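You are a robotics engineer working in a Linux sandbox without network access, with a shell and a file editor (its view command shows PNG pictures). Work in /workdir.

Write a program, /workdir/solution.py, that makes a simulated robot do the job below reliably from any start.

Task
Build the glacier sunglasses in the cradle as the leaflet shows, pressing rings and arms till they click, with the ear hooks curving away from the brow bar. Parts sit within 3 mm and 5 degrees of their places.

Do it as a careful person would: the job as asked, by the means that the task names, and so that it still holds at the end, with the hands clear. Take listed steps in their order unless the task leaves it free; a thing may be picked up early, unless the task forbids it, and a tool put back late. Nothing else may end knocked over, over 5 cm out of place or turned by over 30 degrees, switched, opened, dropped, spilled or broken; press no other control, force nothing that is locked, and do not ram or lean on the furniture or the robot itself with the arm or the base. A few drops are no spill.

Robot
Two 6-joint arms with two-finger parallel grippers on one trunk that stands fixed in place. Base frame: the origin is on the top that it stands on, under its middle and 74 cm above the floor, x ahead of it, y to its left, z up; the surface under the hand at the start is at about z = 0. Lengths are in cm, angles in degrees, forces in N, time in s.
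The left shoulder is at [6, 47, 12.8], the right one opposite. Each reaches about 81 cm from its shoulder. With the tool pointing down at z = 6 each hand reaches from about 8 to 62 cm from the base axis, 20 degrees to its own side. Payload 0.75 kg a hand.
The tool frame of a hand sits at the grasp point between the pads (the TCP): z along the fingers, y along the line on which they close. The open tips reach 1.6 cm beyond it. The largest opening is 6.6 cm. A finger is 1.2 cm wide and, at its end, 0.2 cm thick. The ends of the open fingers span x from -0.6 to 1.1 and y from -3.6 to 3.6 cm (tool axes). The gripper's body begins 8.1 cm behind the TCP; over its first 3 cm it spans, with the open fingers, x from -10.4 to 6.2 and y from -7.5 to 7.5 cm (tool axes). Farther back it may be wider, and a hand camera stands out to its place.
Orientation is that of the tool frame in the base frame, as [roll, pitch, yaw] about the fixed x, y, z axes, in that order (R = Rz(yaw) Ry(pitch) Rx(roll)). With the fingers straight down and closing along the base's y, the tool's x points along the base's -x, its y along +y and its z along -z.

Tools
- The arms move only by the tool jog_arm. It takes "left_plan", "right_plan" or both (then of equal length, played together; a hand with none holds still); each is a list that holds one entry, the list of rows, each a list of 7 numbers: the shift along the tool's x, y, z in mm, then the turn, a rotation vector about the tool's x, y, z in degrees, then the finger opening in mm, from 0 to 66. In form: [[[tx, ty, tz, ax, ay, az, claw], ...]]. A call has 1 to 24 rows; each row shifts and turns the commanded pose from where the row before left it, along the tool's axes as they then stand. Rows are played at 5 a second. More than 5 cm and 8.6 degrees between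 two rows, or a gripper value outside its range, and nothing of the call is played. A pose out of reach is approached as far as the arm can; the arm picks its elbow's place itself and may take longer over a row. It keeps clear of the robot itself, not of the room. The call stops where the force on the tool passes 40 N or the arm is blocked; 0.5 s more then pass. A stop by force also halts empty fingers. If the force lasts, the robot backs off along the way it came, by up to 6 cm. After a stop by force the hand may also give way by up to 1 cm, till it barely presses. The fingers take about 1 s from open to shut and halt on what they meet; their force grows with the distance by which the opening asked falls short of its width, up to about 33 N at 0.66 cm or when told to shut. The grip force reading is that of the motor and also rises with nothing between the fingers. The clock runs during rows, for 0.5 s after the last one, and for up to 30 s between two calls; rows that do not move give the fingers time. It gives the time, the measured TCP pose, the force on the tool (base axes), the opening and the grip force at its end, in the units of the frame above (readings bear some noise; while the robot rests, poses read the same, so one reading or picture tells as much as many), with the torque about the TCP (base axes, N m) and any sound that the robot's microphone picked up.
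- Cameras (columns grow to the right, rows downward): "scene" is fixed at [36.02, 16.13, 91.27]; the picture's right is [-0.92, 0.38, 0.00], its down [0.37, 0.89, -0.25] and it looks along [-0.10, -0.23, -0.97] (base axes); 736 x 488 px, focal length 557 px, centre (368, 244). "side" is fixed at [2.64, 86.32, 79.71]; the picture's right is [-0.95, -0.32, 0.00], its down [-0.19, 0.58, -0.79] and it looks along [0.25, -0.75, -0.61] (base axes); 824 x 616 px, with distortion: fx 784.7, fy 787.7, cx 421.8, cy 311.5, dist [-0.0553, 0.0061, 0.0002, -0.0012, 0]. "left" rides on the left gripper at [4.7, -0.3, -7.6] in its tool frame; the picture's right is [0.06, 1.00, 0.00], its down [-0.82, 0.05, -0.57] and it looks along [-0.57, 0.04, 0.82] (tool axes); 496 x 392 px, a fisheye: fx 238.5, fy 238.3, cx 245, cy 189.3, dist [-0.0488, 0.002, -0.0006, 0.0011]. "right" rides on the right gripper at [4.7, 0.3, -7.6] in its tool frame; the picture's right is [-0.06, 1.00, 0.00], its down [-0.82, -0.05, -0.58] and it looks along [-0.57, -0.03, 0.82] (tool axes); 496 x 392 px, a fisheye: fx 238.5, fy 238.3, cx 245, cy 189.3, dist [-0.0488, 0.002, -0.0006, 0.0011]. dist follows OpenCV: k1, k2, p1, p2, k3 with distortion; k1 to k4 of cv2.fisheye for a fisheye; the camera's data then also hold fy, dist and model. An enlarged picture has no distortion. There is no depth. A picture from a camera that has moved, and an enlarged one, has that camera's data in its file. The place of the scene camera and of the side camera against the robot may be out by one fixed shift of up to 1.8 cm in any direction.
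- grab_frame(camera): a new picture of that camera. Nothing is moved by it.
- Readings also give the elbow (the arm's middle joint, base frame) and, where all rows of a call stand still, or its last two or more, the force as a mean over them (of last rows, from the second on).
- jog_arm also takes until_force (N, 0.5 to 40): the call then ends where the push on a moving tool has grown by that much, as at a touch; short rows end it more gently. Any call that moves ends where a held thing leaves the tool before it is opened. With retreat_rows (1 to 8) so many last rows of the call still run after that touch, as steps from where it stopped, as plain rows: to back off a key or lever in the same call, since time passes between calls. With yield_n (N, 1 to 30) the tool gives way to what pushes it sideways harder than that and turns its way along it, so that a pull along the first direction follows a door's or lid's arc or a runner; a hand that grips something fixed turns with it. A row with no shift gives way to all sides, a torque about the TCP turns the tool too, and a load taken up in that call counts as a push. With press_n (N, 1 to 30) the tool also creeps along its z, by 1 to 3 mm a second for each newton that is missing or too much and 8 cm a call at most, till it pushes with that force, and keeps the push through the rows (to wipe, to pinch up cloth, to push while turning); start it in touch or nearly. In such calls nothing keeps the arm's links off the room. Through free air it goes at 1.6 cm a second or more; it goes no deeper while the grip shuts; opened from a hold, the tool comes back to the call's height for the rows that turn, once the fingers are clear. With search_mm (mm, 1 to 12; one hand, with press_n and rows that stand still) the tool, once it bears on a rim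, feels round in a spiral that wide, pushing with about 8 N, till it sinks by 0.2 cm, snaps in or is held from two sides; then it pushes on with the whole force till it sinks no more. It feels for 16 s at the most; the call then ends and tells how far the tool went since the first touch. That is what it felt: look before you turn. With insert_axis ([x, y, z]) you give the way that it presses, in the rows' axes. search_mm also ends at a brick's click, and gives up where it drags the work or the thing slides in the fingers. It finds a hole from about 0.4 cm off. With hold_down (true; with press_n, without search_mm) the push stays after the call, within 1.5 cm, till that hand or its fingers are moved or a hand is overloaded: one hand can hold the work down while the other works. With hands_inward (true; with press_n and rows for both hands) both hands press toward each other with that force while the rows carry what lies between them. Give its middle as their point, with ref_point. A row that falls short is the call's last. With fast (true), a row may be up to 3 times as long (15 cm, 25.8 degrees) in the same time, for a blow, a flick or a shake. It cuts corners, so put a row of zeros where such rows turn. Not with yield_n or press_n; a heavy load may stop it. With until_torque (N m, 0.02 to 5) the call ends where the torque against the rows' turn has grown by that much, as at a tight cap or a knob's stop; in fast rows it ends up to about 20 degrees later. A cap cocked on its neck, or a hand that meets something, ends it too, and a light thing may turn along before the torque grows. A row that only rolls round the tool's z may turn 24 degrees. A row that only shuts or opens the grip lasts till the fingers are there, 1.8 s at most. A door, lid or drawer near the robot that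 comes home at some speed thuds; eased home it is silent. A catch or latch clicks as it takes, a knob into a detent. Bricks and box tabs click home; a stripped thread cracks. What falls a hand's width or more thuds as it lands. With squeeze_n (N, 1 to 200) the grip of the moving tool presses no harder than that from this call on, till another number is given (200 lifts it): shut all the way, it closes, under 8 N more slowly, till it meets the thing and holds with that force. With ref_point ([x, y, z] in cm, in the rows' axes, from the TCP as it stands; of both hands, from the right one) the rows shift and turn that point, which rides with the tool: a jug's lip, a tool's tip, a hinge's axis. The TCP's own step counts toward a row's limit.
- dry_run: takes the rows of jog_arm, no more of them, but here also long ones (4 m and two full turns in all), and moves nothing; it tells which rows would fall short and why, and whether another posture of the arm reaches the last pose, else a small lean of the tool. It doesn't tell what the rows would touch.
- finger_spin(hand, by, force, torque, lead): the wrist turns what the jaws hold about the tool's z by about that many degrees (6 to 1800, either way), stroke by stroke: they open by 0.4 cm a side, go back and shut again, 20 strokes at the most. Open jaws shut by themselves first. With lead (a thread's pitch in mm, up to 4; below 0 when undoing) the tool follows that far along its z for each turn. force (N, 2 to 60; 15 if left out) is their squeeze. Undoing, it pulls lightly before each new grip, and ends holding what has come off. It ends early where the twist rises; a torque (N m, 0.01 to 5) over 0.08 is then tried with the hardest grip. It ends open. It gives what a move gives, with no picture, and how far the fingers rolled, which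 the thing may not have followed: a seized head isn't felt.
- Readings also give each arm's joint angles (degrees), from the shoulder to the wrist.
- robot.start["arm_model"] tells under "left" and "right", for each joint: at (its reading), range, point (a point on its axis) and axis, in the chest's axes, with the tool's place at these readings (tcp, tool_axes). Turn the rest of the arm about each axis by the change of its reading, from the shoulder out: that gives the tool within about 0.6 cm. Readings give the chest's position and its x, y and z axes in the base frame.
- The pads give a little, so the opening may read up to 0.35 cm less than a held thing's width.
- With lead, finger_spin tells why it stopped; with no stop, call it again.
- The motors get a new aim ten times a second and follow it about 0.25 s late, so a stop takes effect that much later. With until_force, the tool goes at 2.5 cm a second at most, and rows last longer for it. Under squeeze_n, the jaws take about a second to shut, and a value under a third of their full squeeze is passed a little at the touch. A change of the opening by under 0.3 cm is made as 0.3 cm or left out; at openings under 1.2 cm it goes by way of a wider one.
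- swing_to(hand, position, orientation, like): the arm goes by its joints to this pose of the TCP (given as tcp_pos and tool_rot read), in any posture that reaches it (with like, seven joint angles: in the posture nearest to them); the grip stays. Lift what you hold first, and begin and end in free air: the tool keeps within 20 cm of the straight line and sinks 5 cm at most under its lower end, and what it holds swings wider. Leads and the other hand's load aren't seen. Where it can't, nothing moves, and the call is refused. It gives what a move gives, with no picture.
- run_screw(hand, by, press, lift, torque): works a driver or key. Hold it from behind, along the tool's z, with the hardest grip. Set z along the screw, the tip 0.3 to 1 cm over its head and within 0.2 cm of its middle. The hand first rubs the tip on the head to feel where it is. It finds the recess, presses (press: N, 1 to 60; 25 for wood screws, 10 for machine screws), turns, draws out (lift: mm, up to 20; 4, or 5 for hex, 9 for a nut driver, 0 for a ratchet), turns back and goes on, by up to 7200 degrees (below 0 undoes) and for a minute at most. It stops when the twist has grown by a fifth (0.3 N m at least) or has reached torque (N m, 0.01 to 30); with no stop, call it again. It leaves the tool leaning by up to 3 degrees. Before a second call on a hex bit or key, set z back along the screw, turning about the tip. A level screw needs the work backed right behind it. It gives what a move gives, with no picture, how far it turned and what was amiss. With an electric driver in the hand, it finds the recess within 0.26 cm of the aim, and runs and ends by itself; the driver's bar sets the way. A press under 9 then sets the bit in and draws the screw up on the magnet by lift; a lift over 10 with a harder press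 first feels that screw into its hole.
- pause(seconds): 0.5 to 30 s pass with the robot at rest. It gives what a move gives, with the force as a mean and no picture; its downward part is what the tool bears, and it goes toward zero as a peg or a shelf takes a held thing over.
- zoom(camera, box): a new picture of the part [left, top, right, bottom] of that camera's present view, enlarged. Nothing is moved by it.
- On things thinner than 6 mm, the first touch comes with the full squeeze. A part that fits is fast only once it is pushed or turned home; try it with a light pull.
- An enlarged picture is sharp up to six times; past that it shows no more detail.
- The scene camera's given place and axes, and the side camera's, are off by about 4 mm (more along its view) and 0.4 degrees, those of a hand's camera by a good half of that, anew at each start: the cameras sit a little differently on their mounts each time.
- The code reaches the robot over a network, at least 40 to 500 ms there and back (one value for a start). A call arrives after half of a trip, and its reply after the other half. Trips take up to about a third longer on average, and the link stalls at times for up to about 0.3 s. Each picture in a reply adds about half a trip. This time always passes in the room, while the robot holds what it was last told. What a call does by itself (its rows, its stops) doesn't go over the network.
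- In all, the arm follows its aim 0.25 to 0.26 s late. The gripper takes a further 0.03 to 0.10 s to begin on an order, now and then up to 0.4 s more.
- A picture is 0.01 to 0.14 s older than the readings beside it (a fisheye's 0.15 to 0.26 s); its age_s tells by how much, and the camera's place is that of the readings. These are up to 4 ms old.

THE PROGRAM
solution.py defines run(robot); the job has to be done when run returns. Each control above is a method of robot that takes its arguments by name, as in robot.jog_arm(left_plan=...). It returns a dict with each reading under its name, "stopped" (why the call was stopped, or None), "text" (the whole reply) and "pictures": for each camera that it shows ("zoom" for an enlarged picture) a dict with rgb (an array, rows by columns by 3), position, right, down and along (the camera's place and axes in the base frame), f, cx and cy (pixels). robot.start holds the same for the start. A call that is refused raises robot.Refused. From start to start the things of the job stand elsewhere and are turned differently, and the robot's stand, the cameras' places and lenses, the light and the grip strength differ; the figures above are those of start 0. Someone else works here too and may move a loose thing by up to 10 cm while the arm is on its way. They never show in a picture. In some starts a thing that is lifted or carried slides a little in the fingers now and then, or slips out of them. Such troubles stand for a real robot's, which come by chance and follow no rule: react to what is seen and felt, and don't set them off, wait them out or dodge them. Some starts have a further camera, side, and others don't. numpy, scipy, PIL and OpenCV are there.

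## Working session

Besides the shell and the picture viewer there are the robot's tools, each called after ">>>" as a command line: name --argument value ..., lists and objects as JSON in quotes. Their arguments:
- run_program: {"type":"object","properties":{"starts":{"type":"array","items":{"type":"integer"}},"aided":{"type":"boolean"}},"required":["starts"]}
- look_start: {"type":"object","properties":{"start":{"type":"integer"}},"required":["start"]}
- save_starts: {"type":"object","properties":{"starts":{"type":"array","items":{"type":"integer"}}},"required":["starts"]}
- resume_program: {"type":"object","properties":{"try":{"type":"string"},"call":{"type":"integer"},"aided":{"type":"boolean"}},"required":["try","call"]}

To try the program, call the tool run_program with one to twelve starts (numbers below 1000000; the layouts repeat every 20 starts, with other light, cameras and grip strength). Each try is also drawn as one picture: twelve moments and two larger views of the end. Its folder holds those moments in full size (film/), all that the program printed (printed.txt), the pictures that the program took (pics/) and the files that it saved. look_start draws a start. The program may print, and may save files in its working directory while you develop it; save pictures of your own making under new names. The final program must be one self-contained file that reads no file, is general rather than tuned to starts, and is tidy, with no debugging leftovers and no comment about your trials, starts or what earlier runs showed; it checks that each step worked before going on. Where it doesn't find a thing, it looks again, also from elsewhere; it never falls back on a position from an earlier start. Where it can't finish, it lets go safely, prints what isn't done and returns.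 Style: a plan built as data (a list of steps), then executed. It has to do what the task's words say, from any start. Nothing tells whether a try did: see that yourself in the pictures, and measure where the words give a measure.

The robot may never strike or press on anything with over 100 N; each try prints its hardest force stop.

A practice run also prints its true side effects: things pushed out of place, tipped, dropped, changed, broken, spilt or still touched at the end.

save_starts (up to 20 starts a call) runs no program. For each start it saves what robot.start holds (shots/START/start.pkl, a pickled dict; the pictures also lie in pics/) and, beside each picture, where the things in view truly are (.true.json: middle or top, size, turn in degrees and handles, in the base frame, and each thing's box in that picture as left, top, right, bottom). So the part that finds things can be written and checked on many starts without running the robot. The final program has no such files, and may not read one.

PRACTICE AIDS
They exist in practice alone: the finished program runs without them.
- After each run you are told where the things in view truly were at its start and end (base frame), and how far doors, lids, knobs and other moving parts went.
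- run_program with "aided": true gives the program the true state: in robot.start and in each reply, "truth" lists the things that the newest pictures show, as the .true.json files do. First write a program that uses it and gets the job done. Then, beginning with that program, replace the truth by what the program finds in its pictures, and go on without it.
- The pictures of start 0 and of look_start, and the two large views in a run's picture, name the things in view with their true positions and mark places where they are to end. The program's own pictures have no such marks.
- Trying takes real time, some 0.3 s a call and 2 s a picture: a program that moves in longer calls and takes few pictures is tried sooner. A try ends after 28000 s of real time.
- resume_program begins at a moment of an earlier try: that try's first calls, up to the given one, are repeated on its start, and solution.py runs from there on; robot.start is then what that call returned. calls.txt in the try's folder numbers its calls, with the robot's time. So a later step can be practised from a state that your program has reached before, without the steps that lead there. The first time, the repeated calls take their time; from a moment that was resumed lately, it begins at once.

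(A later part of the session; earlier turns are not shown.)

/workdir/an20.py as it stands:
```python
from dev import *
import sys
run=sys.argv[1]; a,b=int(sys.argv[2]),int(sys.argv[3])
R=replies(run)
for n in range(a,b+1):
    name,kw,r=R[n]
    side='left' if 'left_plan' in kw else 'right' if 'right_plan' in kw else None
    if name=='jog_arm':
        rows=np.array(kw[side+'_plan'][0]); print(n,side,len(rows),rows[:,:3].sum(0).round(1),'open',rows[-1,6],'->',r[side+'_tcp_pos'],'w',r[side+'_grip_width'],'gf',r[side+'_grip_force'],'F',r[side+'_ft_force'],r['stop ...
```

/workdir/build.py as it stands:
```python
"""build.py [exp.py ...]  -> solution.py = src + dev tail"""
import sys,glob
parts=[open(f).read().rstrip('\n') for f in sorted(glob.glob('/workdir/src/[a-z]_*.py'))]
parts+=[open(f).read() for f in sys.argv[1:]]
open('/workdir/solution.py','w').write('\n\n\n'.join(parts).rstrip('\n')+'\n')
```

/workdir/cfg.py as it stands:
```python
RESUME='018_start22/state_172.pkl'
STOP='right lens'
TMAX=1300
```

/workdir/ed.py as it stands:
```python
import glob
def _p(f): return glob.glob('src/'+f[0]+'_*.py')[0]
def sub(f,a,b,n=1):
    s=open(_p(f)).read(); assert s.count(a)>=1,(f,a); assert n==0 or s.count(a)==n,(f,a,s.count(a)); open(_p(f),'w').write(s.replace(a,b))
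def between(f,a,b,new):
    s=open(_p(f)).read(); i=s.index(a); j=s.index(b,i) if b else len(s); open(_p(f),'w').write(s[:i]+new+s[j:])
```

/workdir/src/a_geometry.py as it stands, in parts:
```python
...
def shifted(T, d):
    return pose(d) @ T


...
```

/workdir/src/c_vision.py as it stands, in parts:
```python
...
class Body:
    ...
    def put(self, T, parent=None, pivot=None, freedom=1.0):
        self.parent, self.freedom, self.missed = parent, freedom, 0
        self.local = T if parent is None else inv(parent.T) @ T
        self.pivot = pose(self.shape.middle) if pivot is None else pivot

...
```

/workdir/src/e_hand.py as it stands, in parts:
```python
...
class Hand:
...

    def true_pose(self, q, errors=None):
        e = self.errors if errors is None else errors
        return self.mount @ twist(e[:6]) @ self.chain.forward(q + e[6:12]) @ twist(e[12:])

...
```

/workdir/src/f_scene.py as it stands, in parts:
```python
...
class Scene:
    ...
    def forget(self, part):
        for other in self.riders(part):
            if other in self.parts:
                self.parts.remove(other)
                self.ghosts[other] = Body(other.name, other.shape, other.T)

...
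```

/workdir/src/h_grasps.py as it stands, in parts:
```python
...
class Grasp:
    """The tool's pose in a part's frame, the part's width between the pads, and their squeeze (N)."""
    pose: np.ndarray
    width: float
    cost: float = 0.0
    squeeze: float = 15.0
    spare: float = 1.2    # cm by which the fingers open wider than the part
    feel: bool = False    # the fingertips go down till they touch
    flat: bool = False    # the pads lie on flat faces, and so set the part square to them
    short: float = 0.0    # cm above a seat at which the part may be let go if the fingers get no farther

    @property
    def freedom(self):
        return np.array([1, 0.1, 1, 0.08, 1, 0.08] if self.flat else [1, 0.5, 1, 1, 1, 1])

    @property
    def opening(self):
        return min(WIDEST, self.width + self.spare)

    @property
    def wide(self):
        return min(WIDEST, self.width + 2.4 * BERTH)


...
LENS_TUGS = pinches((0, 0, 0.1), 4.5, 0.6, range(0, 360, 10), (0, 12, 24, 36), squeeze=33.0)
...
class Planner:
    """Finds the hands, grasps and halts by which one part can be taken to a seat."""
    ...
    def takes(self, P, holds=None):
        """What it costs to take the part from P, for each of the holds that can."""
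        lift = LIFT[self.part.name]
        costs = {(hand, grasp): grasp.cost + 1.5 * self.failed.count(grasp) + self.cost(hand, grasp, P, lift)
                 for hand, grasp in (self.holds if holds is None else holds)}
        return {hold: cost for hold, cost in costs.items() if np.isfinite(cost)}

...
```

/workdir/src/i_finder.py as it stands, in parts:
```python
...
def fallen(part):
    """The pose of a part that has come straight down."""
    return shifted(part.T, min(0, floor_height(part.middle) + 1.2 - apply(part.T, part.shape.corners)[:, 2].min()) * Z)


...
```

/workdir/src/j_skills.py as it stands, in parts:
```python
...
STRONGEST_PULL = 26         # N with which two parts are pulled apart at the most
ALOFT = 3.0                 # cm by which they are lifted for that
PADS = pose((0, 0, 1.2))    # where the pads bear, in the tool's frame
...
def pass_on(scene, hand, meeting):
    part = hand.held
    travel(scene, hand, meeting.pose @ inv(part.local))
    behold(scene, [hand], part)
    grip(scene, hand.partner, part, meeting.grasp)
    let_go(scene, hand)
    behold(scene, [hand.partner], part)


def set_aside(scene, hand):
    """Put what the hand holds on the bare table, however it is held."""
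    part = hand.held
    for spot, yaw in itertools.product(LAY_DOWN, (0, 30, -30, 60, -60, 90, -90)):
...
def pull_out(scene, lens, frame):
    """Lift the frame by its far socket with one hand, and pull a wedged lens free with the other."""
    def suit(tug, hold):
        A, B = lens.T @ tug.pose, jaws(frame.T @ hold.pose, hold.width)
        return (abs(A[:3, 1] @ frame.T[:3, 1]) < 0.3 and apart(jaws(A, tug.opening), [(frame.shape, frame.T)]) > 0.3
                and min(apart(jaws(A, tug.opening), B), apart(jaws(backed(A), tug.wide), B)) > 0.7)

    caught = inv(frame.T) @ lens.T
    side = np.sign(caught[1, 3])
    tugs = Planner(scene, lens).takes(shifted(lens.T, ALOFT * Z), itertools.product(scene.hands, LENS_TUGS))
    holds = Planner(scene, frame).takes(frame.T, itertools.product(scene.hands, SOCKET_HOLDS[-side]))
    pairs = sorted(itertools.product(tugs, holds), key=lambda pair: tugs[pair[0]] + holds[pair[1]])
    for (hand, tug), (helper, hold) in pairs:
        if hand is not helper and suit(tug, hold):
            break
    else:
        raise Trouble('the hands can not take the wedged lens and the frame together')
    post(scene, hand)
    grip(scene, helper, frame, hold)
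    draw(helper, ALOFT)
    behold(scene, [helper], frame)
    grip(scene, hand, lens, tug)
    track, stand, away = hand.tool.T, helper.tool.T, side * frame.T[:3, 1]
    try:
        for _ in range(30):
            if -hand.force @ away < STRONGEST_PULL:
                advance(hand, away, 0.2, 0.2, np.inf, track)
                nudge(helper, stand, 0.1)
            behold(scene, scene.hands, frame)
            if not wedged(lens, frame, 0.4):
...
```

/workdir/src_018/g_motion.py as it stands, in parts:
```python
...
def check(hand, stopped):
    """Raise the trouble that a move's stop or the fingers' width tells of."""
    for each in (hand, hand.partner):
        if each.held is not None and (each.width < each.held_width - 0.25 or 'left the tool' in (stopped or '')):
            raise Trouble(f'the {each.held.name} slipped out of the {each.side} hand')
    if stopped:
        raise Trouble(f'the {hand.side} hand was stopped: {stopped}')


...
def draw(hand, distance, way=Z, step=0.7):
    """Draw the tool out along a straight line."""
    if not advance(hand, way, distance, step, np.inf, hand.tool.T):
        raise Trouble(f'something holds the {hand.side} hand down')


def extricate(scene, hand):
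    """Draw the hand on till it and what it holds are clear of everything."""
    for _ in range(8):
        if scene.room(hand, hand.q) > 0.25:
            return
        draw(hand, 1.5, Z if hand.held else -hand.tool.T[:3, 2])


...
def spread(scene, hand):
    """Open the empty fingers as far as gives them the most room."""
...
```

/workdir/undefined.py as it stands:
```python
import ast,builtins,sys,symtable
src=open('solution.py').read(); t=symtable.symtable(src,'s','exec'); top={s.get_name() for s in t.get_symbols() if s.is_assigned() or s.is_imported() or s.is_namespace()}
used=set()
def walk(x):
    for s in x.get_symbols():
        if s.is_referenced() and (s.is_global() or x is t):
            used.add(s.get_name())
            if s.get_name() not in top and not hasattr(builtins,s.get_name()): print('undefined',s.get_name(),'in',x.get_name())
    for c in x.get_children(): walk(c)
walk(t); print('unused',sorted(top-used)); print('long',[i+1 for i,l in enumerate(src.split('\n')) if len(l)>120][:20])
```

```bash
cd /workdir && grep -v "look@" runs/020_start22/dev.txt | cut -c1-150 | grep -v "=behold.*lens" | tail -n +76 | grep -v "advance"; python an20.py 020_start22 258 345 | cut -c1-150
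```

```text
 =behold@468 frame [-0.03 0.01 0.09 | 1.0 -2.5 1.0] TRUE -0.1 1.0 7.4 yaw -1 tilt 3 ERR -0.2 -0.1 0.1
 =behold@479 frame [-0.02 0.01 0.08 | 2.1 -2.1 1.6] TRUE -0.3 1.0 7.3 yaw -1 tilt 3 ERR -0.2 -0.0 0.1
 =behold@491 frame [-0.02 0.00 0.06 | 1.7 -2.2 1.9] TRUE -0.2 1.0 7.4 yaw -1 tilt 3 ERR -0.2 -0.1 0.1
 =behold@499 frame [-0.01 0.01 0.08 | 0.9 -3.0 1.9] TRUE -0.1 0.8 7.3 yaw -1 tilt 4 ERR -0.2 -0.0 0.1
 =behold@504 frame [-0.01 0.01 0.09 | 0.6 -3.3 1.8] TRUE -0.1 0.8 7.3 yaw -1 tilt 4 ERR -0.2 -0.1 0.1
 =behold@513 frame [-0.01 0.01 0.08 | 0.7 -3.0 1.1] TRUE -0.3 0.9 7.2 yaw 0 tilt 3 ERR -0.1 -0.1 0.1
 =behold@518 frame [-0.02 0.02 0.09 | 0.5 -2.7 0.9] TRUE 3.5 -2.6 6.7 yaw -3 tilt 4 ERR -3.9 3.4 0.6
 =behold@523 frame [-0.01 0.00 0.08 | 0.1 -2.6 0.5] TRUE 3.3 -2.7 6.6 yaw -3 tilt 4 ERR -0.1 -0.1 0.1
 =pull_out@523 
 =first_leg@523 lens 0.3 left w4.4/2 goal
    refit lens [0.00 0.00 0.01 | -0.2 -0.1 0.3] 89 1.00 0.6s TRUE -1.9 21.6 3.4 yaw 2 tilt 2 ERR -0.1 -0.0 0.0
 =line_up@537 1 [0.05 -0.11 0.42 | 0.8 0.1 0.4]
 =ease [-1.97 21.36 1.86 | 0.8 0.1 0.2] F1 w4.41 c0
let_go@540 left F1 w4.41 c0
    refit lens [-0.00 0.00 0.00 | -0.2 -0.0 -0.0] 101 0.98 0.6s TRUE -1.9 21.5 1.9 yaw 1 tilt 0 ERR -0.1 -0.1 -0.0
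 =gauge@550 lens [-2.00 21.42 1.77 | -1.4 -0.6 0.2] TRUE -1.9 21.5 1.9 yaw 1 tilt 0 ERR -0.1 -0.1 -0.0
DONE left lens [-2.00 21.42 1.77 | -1.4 -0.6 0.2] TRUE -1.9 21.5 1.9 yaw 1 tilt 0 ERR -0.1 -0.1 -0.0
#### frame @550 t=958
 =first_leg@550 frame 0.0 right w0.9/3 goal
 =behold@557 frame [-0.01 0.00 0.09 | 0.1 -2.5 0.1] TRUE -0.2 0.1 6.8 yaw 0 tilt 0 ERR -0.2 -0.1 0.1
 =behold@566 frame [-0.01 0.00 0.05 | 0.4 -2.7 0.2] TRUE 0.0 -0.1 5.1 yaw 0 tilt 0 ERR -0.1 -0.1 0.1
    refit frame [0.00 0.00 0.00 | -0.0 -0.0 -0.0] 495 0.89 6.7s TRUE 0.0 -0.1 5.1 yaw 0 tilt 0 ERR -0.1 -0.1 0.1
    refit cradle [-0.00 0.00 0.00 | 0.0 -0.0 -0.0] 414 0.95 2.1s 
 =behold@573 frame [-0.01 0.01 0.03 | 0.6 -2.7 0.1] TRUE 0.0 -0.1 3.9 yaw 0 tilt 0 ERR -0.1 -0.0 0.1
 =behold@583 frame [-0.01 0.01 0.03 | 0.6 -2.7 0.1] TRUE 0.0 0.0 4.0 yaw 0 tilt 0 ERR -0.2 -0.1 0.1
 =line_up@583 2 [-0.03 0.03 0.90 | 0.1 0.1 -0.1]
 =ease [-0.09 -0.03 2.76 | 0.5 -0.2 -0.6] F2 w0.88 c0
let_go@590 right F2 w0.88 c0
 =behold@604 frame [0.03 0.04 2.68 | -0.3 0.0 -0.1] TRUE 0.0 0.0 3.2 yaw 0 tilt 0 ERR -0.1 -0.1 0.1
    refit frame [0.00 -0.00 -0.00 | 0.0 -0.2 0.0] 354 0.89 3.4s TRUE 0.0 0.0 3.2 yaw 0 tilt 0 ERR -0.1 -0.1 0.1
 =gauge@604 frame [0.03 0.04 2.68 | -0.3 0.1 -0.1] TRUE 0.0 0.0 3.2 yaw 0 tilt 0 ERR -0.1 -0.1 0.1
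DONE frame [0.03 0.04 2.64 | -0.0 0.0 -0.1] TRUE 0.0 0.0 3.2 yaw 0 tilt 0 ERR -0.1 -0.1 0.0
search@604 lens missed 0
examine@604 lens [-2.   21.42  1.87]
    refit lens [-0.00 -0.02 0.03 | 0.9 -0.7 0.2] 87 0.80 0.6s TRUE -1.9 21.5 1.9 yaw 1 tilt 0 ERR -0.1 -0.1 -0.0
 =examine@621 True [-2.00 21.40 1.79 | -0.5 -1.3 0.5] TRUE -1.9 21.5 1.9 yaw 1 tilt 0 ERR -0.1 -0.1 -0.0
#### left lens @621 t=1092
 =first_leg@621 lens 0.5 left w4.5/0 goal
grip@621 lens [-2.00 21.40 1.79 | -0.5 -1.3 0.5]
 =grip@636 [-0.04 -0.01 0.11 | 0.1 0.1 0.1] F2 w4.44 c0
    refit lens [-0.03 -0.01 -0.06 | 0.1 0.4 -2.0] 90 0.88 1.1s TRUE 0.0 3.7 4.9 yaw -1 tilt 2 ERR -0.2 -0.1 0.1
 =line_up@705 2 [0.00 0.04 0.99 | 0.1 0.2 0.4]
 =ease [-0.03 3.48 3.68 | -0.0 0.1 -0.1] F4 w4.44 c0
let_go@706 left F4 w4.44 c0
    refit lens [0.01 0.01 0.01 | -0.5 0.0 0.1] 108 0.87 1.0s TRUE 0.1 3.6 2.9 yaw -1 tilt 0 ERR -0.1 -0.0 0.1
 =gauge@720 lens [0.01 3.65 0.23 | -2.7 0.4 0.4] TRUE 0.1 3.6 2.9 yaw -1 tilt 0 ERR -0.1 -0.0 0.1
DONE left lens [0.01 3.65 0.20 | -0.0 0.0 0.4] TRUE 0.1 3.6 2.9 yaw -1 tilt 0 ERR -0.1 -0.0 0.0
#### right lens @720 t=1296
258 left 19 [-0.7  0.  -2. ] open 57.0 -> [32.64, 10.18, 8.3] w 5.71 gf 0.0 F [2.0, -3.0, 3.2]  []
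259 left 2 [0. 0. 0.] open 0.0 -> [32.55, 10.25, 8.12] w 4.41 gf 27.5 F [3.0, -4.9, 2.4]  []
261 left 1 [-1.9 -0.5  0. ] open 0.0 -> [32.49, 10.27, 8.0] w 4.41 gf 27.7 F [4.2, -8.6, 2.3]  []
262 left 1 [-1.6 -0.8 -0.6] open 0.0 -> [32.42, 10.35, 7.88] w 4.41 gf 27.6 F [6.5, -10.9, 0.3]  []
263 left 1 [-0.8 -1.  -1.4] open 0.0 -> [32.41, 10.36, 7.88] w 4.41 gf 28.3 F [5.1, -9.9, -0.8]  []
264 left 1 [-0.6 -1.1 -1.4] open 0.0 -> [32.42, 10.38, 7.89] w 4.41 gf 27.9 F [4.6, -9.2, -3.1]  []
265 left 1 [-0.5 -1.  -1.3] open 0.0 -> [32.4, 10.42, 7.91] w 4.41 gf 28.1 F [3.8, -9.1, -3.8]  []
266 right 3 [-1.7 -2.2  0.8] open 0.0 -> [34.04, -6.58, 9.07] w 0.88 gf 28.0 F [3.8, 9.4, 0.3]  []
272 left 1 [-1.6 -1.4 -0.9] open 0.0 -> [32.41, 10.49, 8.02] w 4.41 gf 27.8 F [8.9, -15.2, -1.5]  []
273 left 1 [-1.2 -1.4 -0.6] open 0.0 -> [32.38, 10.51, 8.05] w 4.41 gf 27.9 F [7.1, -14.4, -1.9]  []
274 left 1 [-0.9 -1.5 -0.4] open 0.0 -> [32.39, 10.52, 8.07] w 4.41 gf 27.6 F [6.2, -14.4, -2.4]  []
275 left 1 [-0.8 -1.4 -0.3] open 0.0 -> [32.38, 10.61, 8.14] w 4.41 gf 27.4 F [6.7, -16.2, -2.4]  []
276 right 5 [-1.5 -3.9  1.5] open 0.0 -> [33.93, -6.48, 9.1] w 0.88 gf 27.8 F [1.9, 7.0, -1.9]  []
282 left 1 [-1.5 -1.8  0.4] open 0.0 -> [32.33, 10.59, 8.22] w 4.41 gf 28.3 F [-0.7, -7.1, -4.3]  []
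283 left 2 [-1.4 -2.   0.6] open 0.0 -> [32.35, 10.62, 8.25] w 4.41 gf 28.1 F [0.8, -10.0, -4.1]  []
284 left 1 [-1.2 -1.9  0.8] open 0.0 -> [32.35, 10.63, 8.26] w 4.41 gf 28.1 F [3.7, -14.9, -1.0]  []
285 left 1 [-1.1 -1.8  0.8] open 0.0 -> [32.35, 10.63, 8.27] w 4.41 gf 27.7 F [5.5, -17.1, 0.7]  []
286 left 1 [-1.1 -1.8  0.9] open 0.0 -> [32.36, 10.68, 8.31] w 4.41 gf 28.1 F [1.5, -13.3, -1.4]  []
287 left 1 [-0.6 -1.6  1.1] open 0.0 -> [32.38, 10.69, 8.32] w 4.41 gf 28.0 F [2.8, -14.7, 0.2]  []
288 left 1 [-0.6 -1.5  1.2] open 0.0 -> [32.44, 10.69, 8.25] w 4.41 gf 28.0 F [2.9, -17.0, 0.5]  []
289 left 1 [-0.7 -1.2  0.8] open 0.0 -> [32.45, 10.7, 8.25] w 4.41 gf 27.6 F [0.9, -12.6, 0.8]  []
290 left 1 [-0.6 -1.1  0.8] open 0.0 -> [32.39, 10.77, 8.23] w 4.41 gf 28.4 F [-4.2, -7.0, -0.7]  []
291 right 8 [-3.8 -5.7  2.6] open 0.0 -> [33.77, -6.24, 9.18] w 0.91 gf 27.8 F [6.4, 18.0, 1.5]  []
297 left 1 [-1.6 -1.2  0.9] open 0.0 -> [32.5, 10.82, 8.27] w 4.41 gf 27.6 F [3.2, -17.4, 1.1]  []
298 left 1 [-1.7 -1.1  0.9] open 0.0 -> [32.48, 10.81, 8.21] w 4.41 gf 27.6 F [2.9, -18.6, 2.0]  []
299 left 1 [-1.7 -1.2  0.5] open 0.0 -> [32.46, 10.85, 8.06] w 4.41 gf 28.1 F [4.8, -22.6, 1.8]  []
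300 left 1 [-1.4 -1.3 -0.4] open 0.0 -> [32.42, 10.89, 7.94] w 4.41 gf 27.9 F [4.1, -23.4, 0.2]  []
301 left 1 [-1.  -1.4 -1.1] open 0.0 -> [32.37, 11.0, 7.98] w 4.41 gf 27.5 F [0.0, -18.0, 0.1]  []
302 right 9 [-4.5 -6.8  2. ] open 0.0 -> [33.57, -6.18, 9.23] w 0.91 gf 28.1 F [-0.1, 13.5, -1.7]  []
308 left 1 [-1.5 -1.8 -0.5] open 0.0 -> [32.4, 11.02, 8.08] w 4.41 gf 27.4 F [4.7, -24.8, 0.2]  []
309 left 1 [-1.4 -1.7 -0.2] open 0.0 -> [32.39, 11.06, 8.1] w 4.41 gf 28.1 F [5.7, -26.2, 0.0]  []
310 left 1 [-1.  -1.6 -0.1] open 0.0 -> [32.39, 11.11, 8.13] w 4.41 gf 28.0 F [-1.2, -19.5, -3.3]  []
311 left 1 [-0.5 -1.4  0.1] open 0.0 -> [32.44, 11.13, 8.17] w 4.41 gf 28.2 F [1.7, -23.6, -0.9]  []
312 left 1 [-0.4 -1.1  0.3] open 0.0 -> [32.48, 11.16, 8.19] w 4.38 gf 26.7 F [-0.1, -21.2, -3.1]  []
313 left 1 [-0.5 -0.8  0.4] open 0.0 -> [32.51, 11.17, 8.2] w 4.38 gf 26.9 F [0.4, -20.7, 0.2]  []
314 right 9 [-5.2 -6.5  3.1] open 0.0 -> [33.64, -6.21, 9.36] w 0.91 gf 27.8 F [-5.6, 9.7, -2.8]  []
320 left 1 [-1.7 -1.   0.8] open 0.0 -> [32.72, 11.3, 8.3] w 4.41 gf 28.1 F [2.9, -24.7, 0.6]  []
321 left 1 [-1.   0.6  0.9] open 0.0 -> [32.71, 11.34, 8.17] w 4.41 gf 28.0 F [7.0, -29.6, 2.1]  []
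322 right 7 [-3.5 -4.6  3.7] open 0.0 -> [33.86, -6.33, 9.24] w 0.91 gf 28.3 F [2.0, 22.2, 2.2]  []
333 left 1 [-2.1  0.1  0.2] open 0.0 -> [32.67, 11.51, 8.18] w 4.41 gf 27.9 F [3.2, -23.8, -0.4]  []
334 left 1 [-1.7 -0.1  0.2] open 0.0 -> [32.65, 11.53, 8.19] w 4.41 gf 28.1 F [4.6, -27.9, -0.5]  []
335 left 1 [-1.5 -0.1  0.3] open 0.0 -> [32.54, 11.65, 8.19] w 4.41 gf 28.0 F [7.5, -31.9, -0.2]  []
336 right 6 [-3.5 -4.3  1.4] open 0.0 -> [33.8, -6.37, 9.06] w 0.91 gf 28.0 F [-5.3, 13.5, -1.9]  []
```

```bash
cd /workdir && grep -h "=grip" runs/018_start2[0-8]/dev.txt | awk '{print $(NF-1)}' | sort | uniq -c | head -20; cat > e2.py <<'E'
from ed import *
sub('j',"""    tugs = Planner(scene, lens).takes(shifted(lens.T, ALOFT * Z), itertools.product(scene.hands, LENS_TUGS))
""","""    tugs = Planner(scene, lens).takes(shifted(lens.T, ALOFT * (Z - X)), itertools.product(scene.hands, LENS_TUGS))
""")
sub('j',"""    draw(helper, ALOFT)
""","""    draw(helper, ALOFT)
    draw(helper, ALOFT, -X)
""")
sub('j',"# cm by which they are lifted for that","# cm by which they are lifted, and drawn away from the stands, for that")
sub('g',"""        if each.held is not None and (each.width < each.held_width - 0.25 or 'left the tool' in (stopped or '')):
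""","""        if each.bereft:
""")
sub('e',"""    def true_pose(self, q, errors=None):
""","""    @property
    def bereft(self):
        \"\"\"Whether the fingers have closed past the width of what they should hold.\"\"\"
        return self.held is not None and self.width < max(self.held_width - 0.25, 0.12)

    def true_pose(self, q, errors=None):
""")
sub('k',"""            part = hand.held
            if part and hand.width < hand.held_width - 0.25:
                hand.held = None
                if part.parent is hand.tool:
                    part.put(fallen(part))
                    scene.forget(part)
            extricate(scene, hand)
            if hand.held is None:
                spread(scene, hand)
            elif part.missed:
""","""            if hand.bereft:
                part, hand.held = hand.held, None
                if part.parent is hand.tool:
                    part.put(fallen(part))
                    scene.forget(part)
        for hand in scene.hands:
            extricate(scene, hand)
            if hand.held is None:
                spread(scene, hand)
            elif hand.held.missed:
""")
E
python e2.py; : > cfg.py; python build.py tail_dev.py tail_log.py cfg.py; python undefined.py; rm -rf src_021; cp -r src src_021
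```

```text
      2 w0.31
      6 w0.32
      4 w0.33
      2 w0.34
      2 w0.59
      3 w0.61
      3 w0.62
      3 w0.84
      2 w0.85
      8 w0.86
      2 w0.87
      3 w0.88
      1 w0.89
      1 w0.90
      2 w1.37
      3 w4.41
      1 w4.42
      1 w4.43
      7 w4.44
      4 w4.45
unused ['HOOK_NIPS', 'io']
long [2253, 2256, 2271, 2281, 2282, 2287, 2301, 2305, 2318, 2342, 2344, 2361, 2366, 2387]
```

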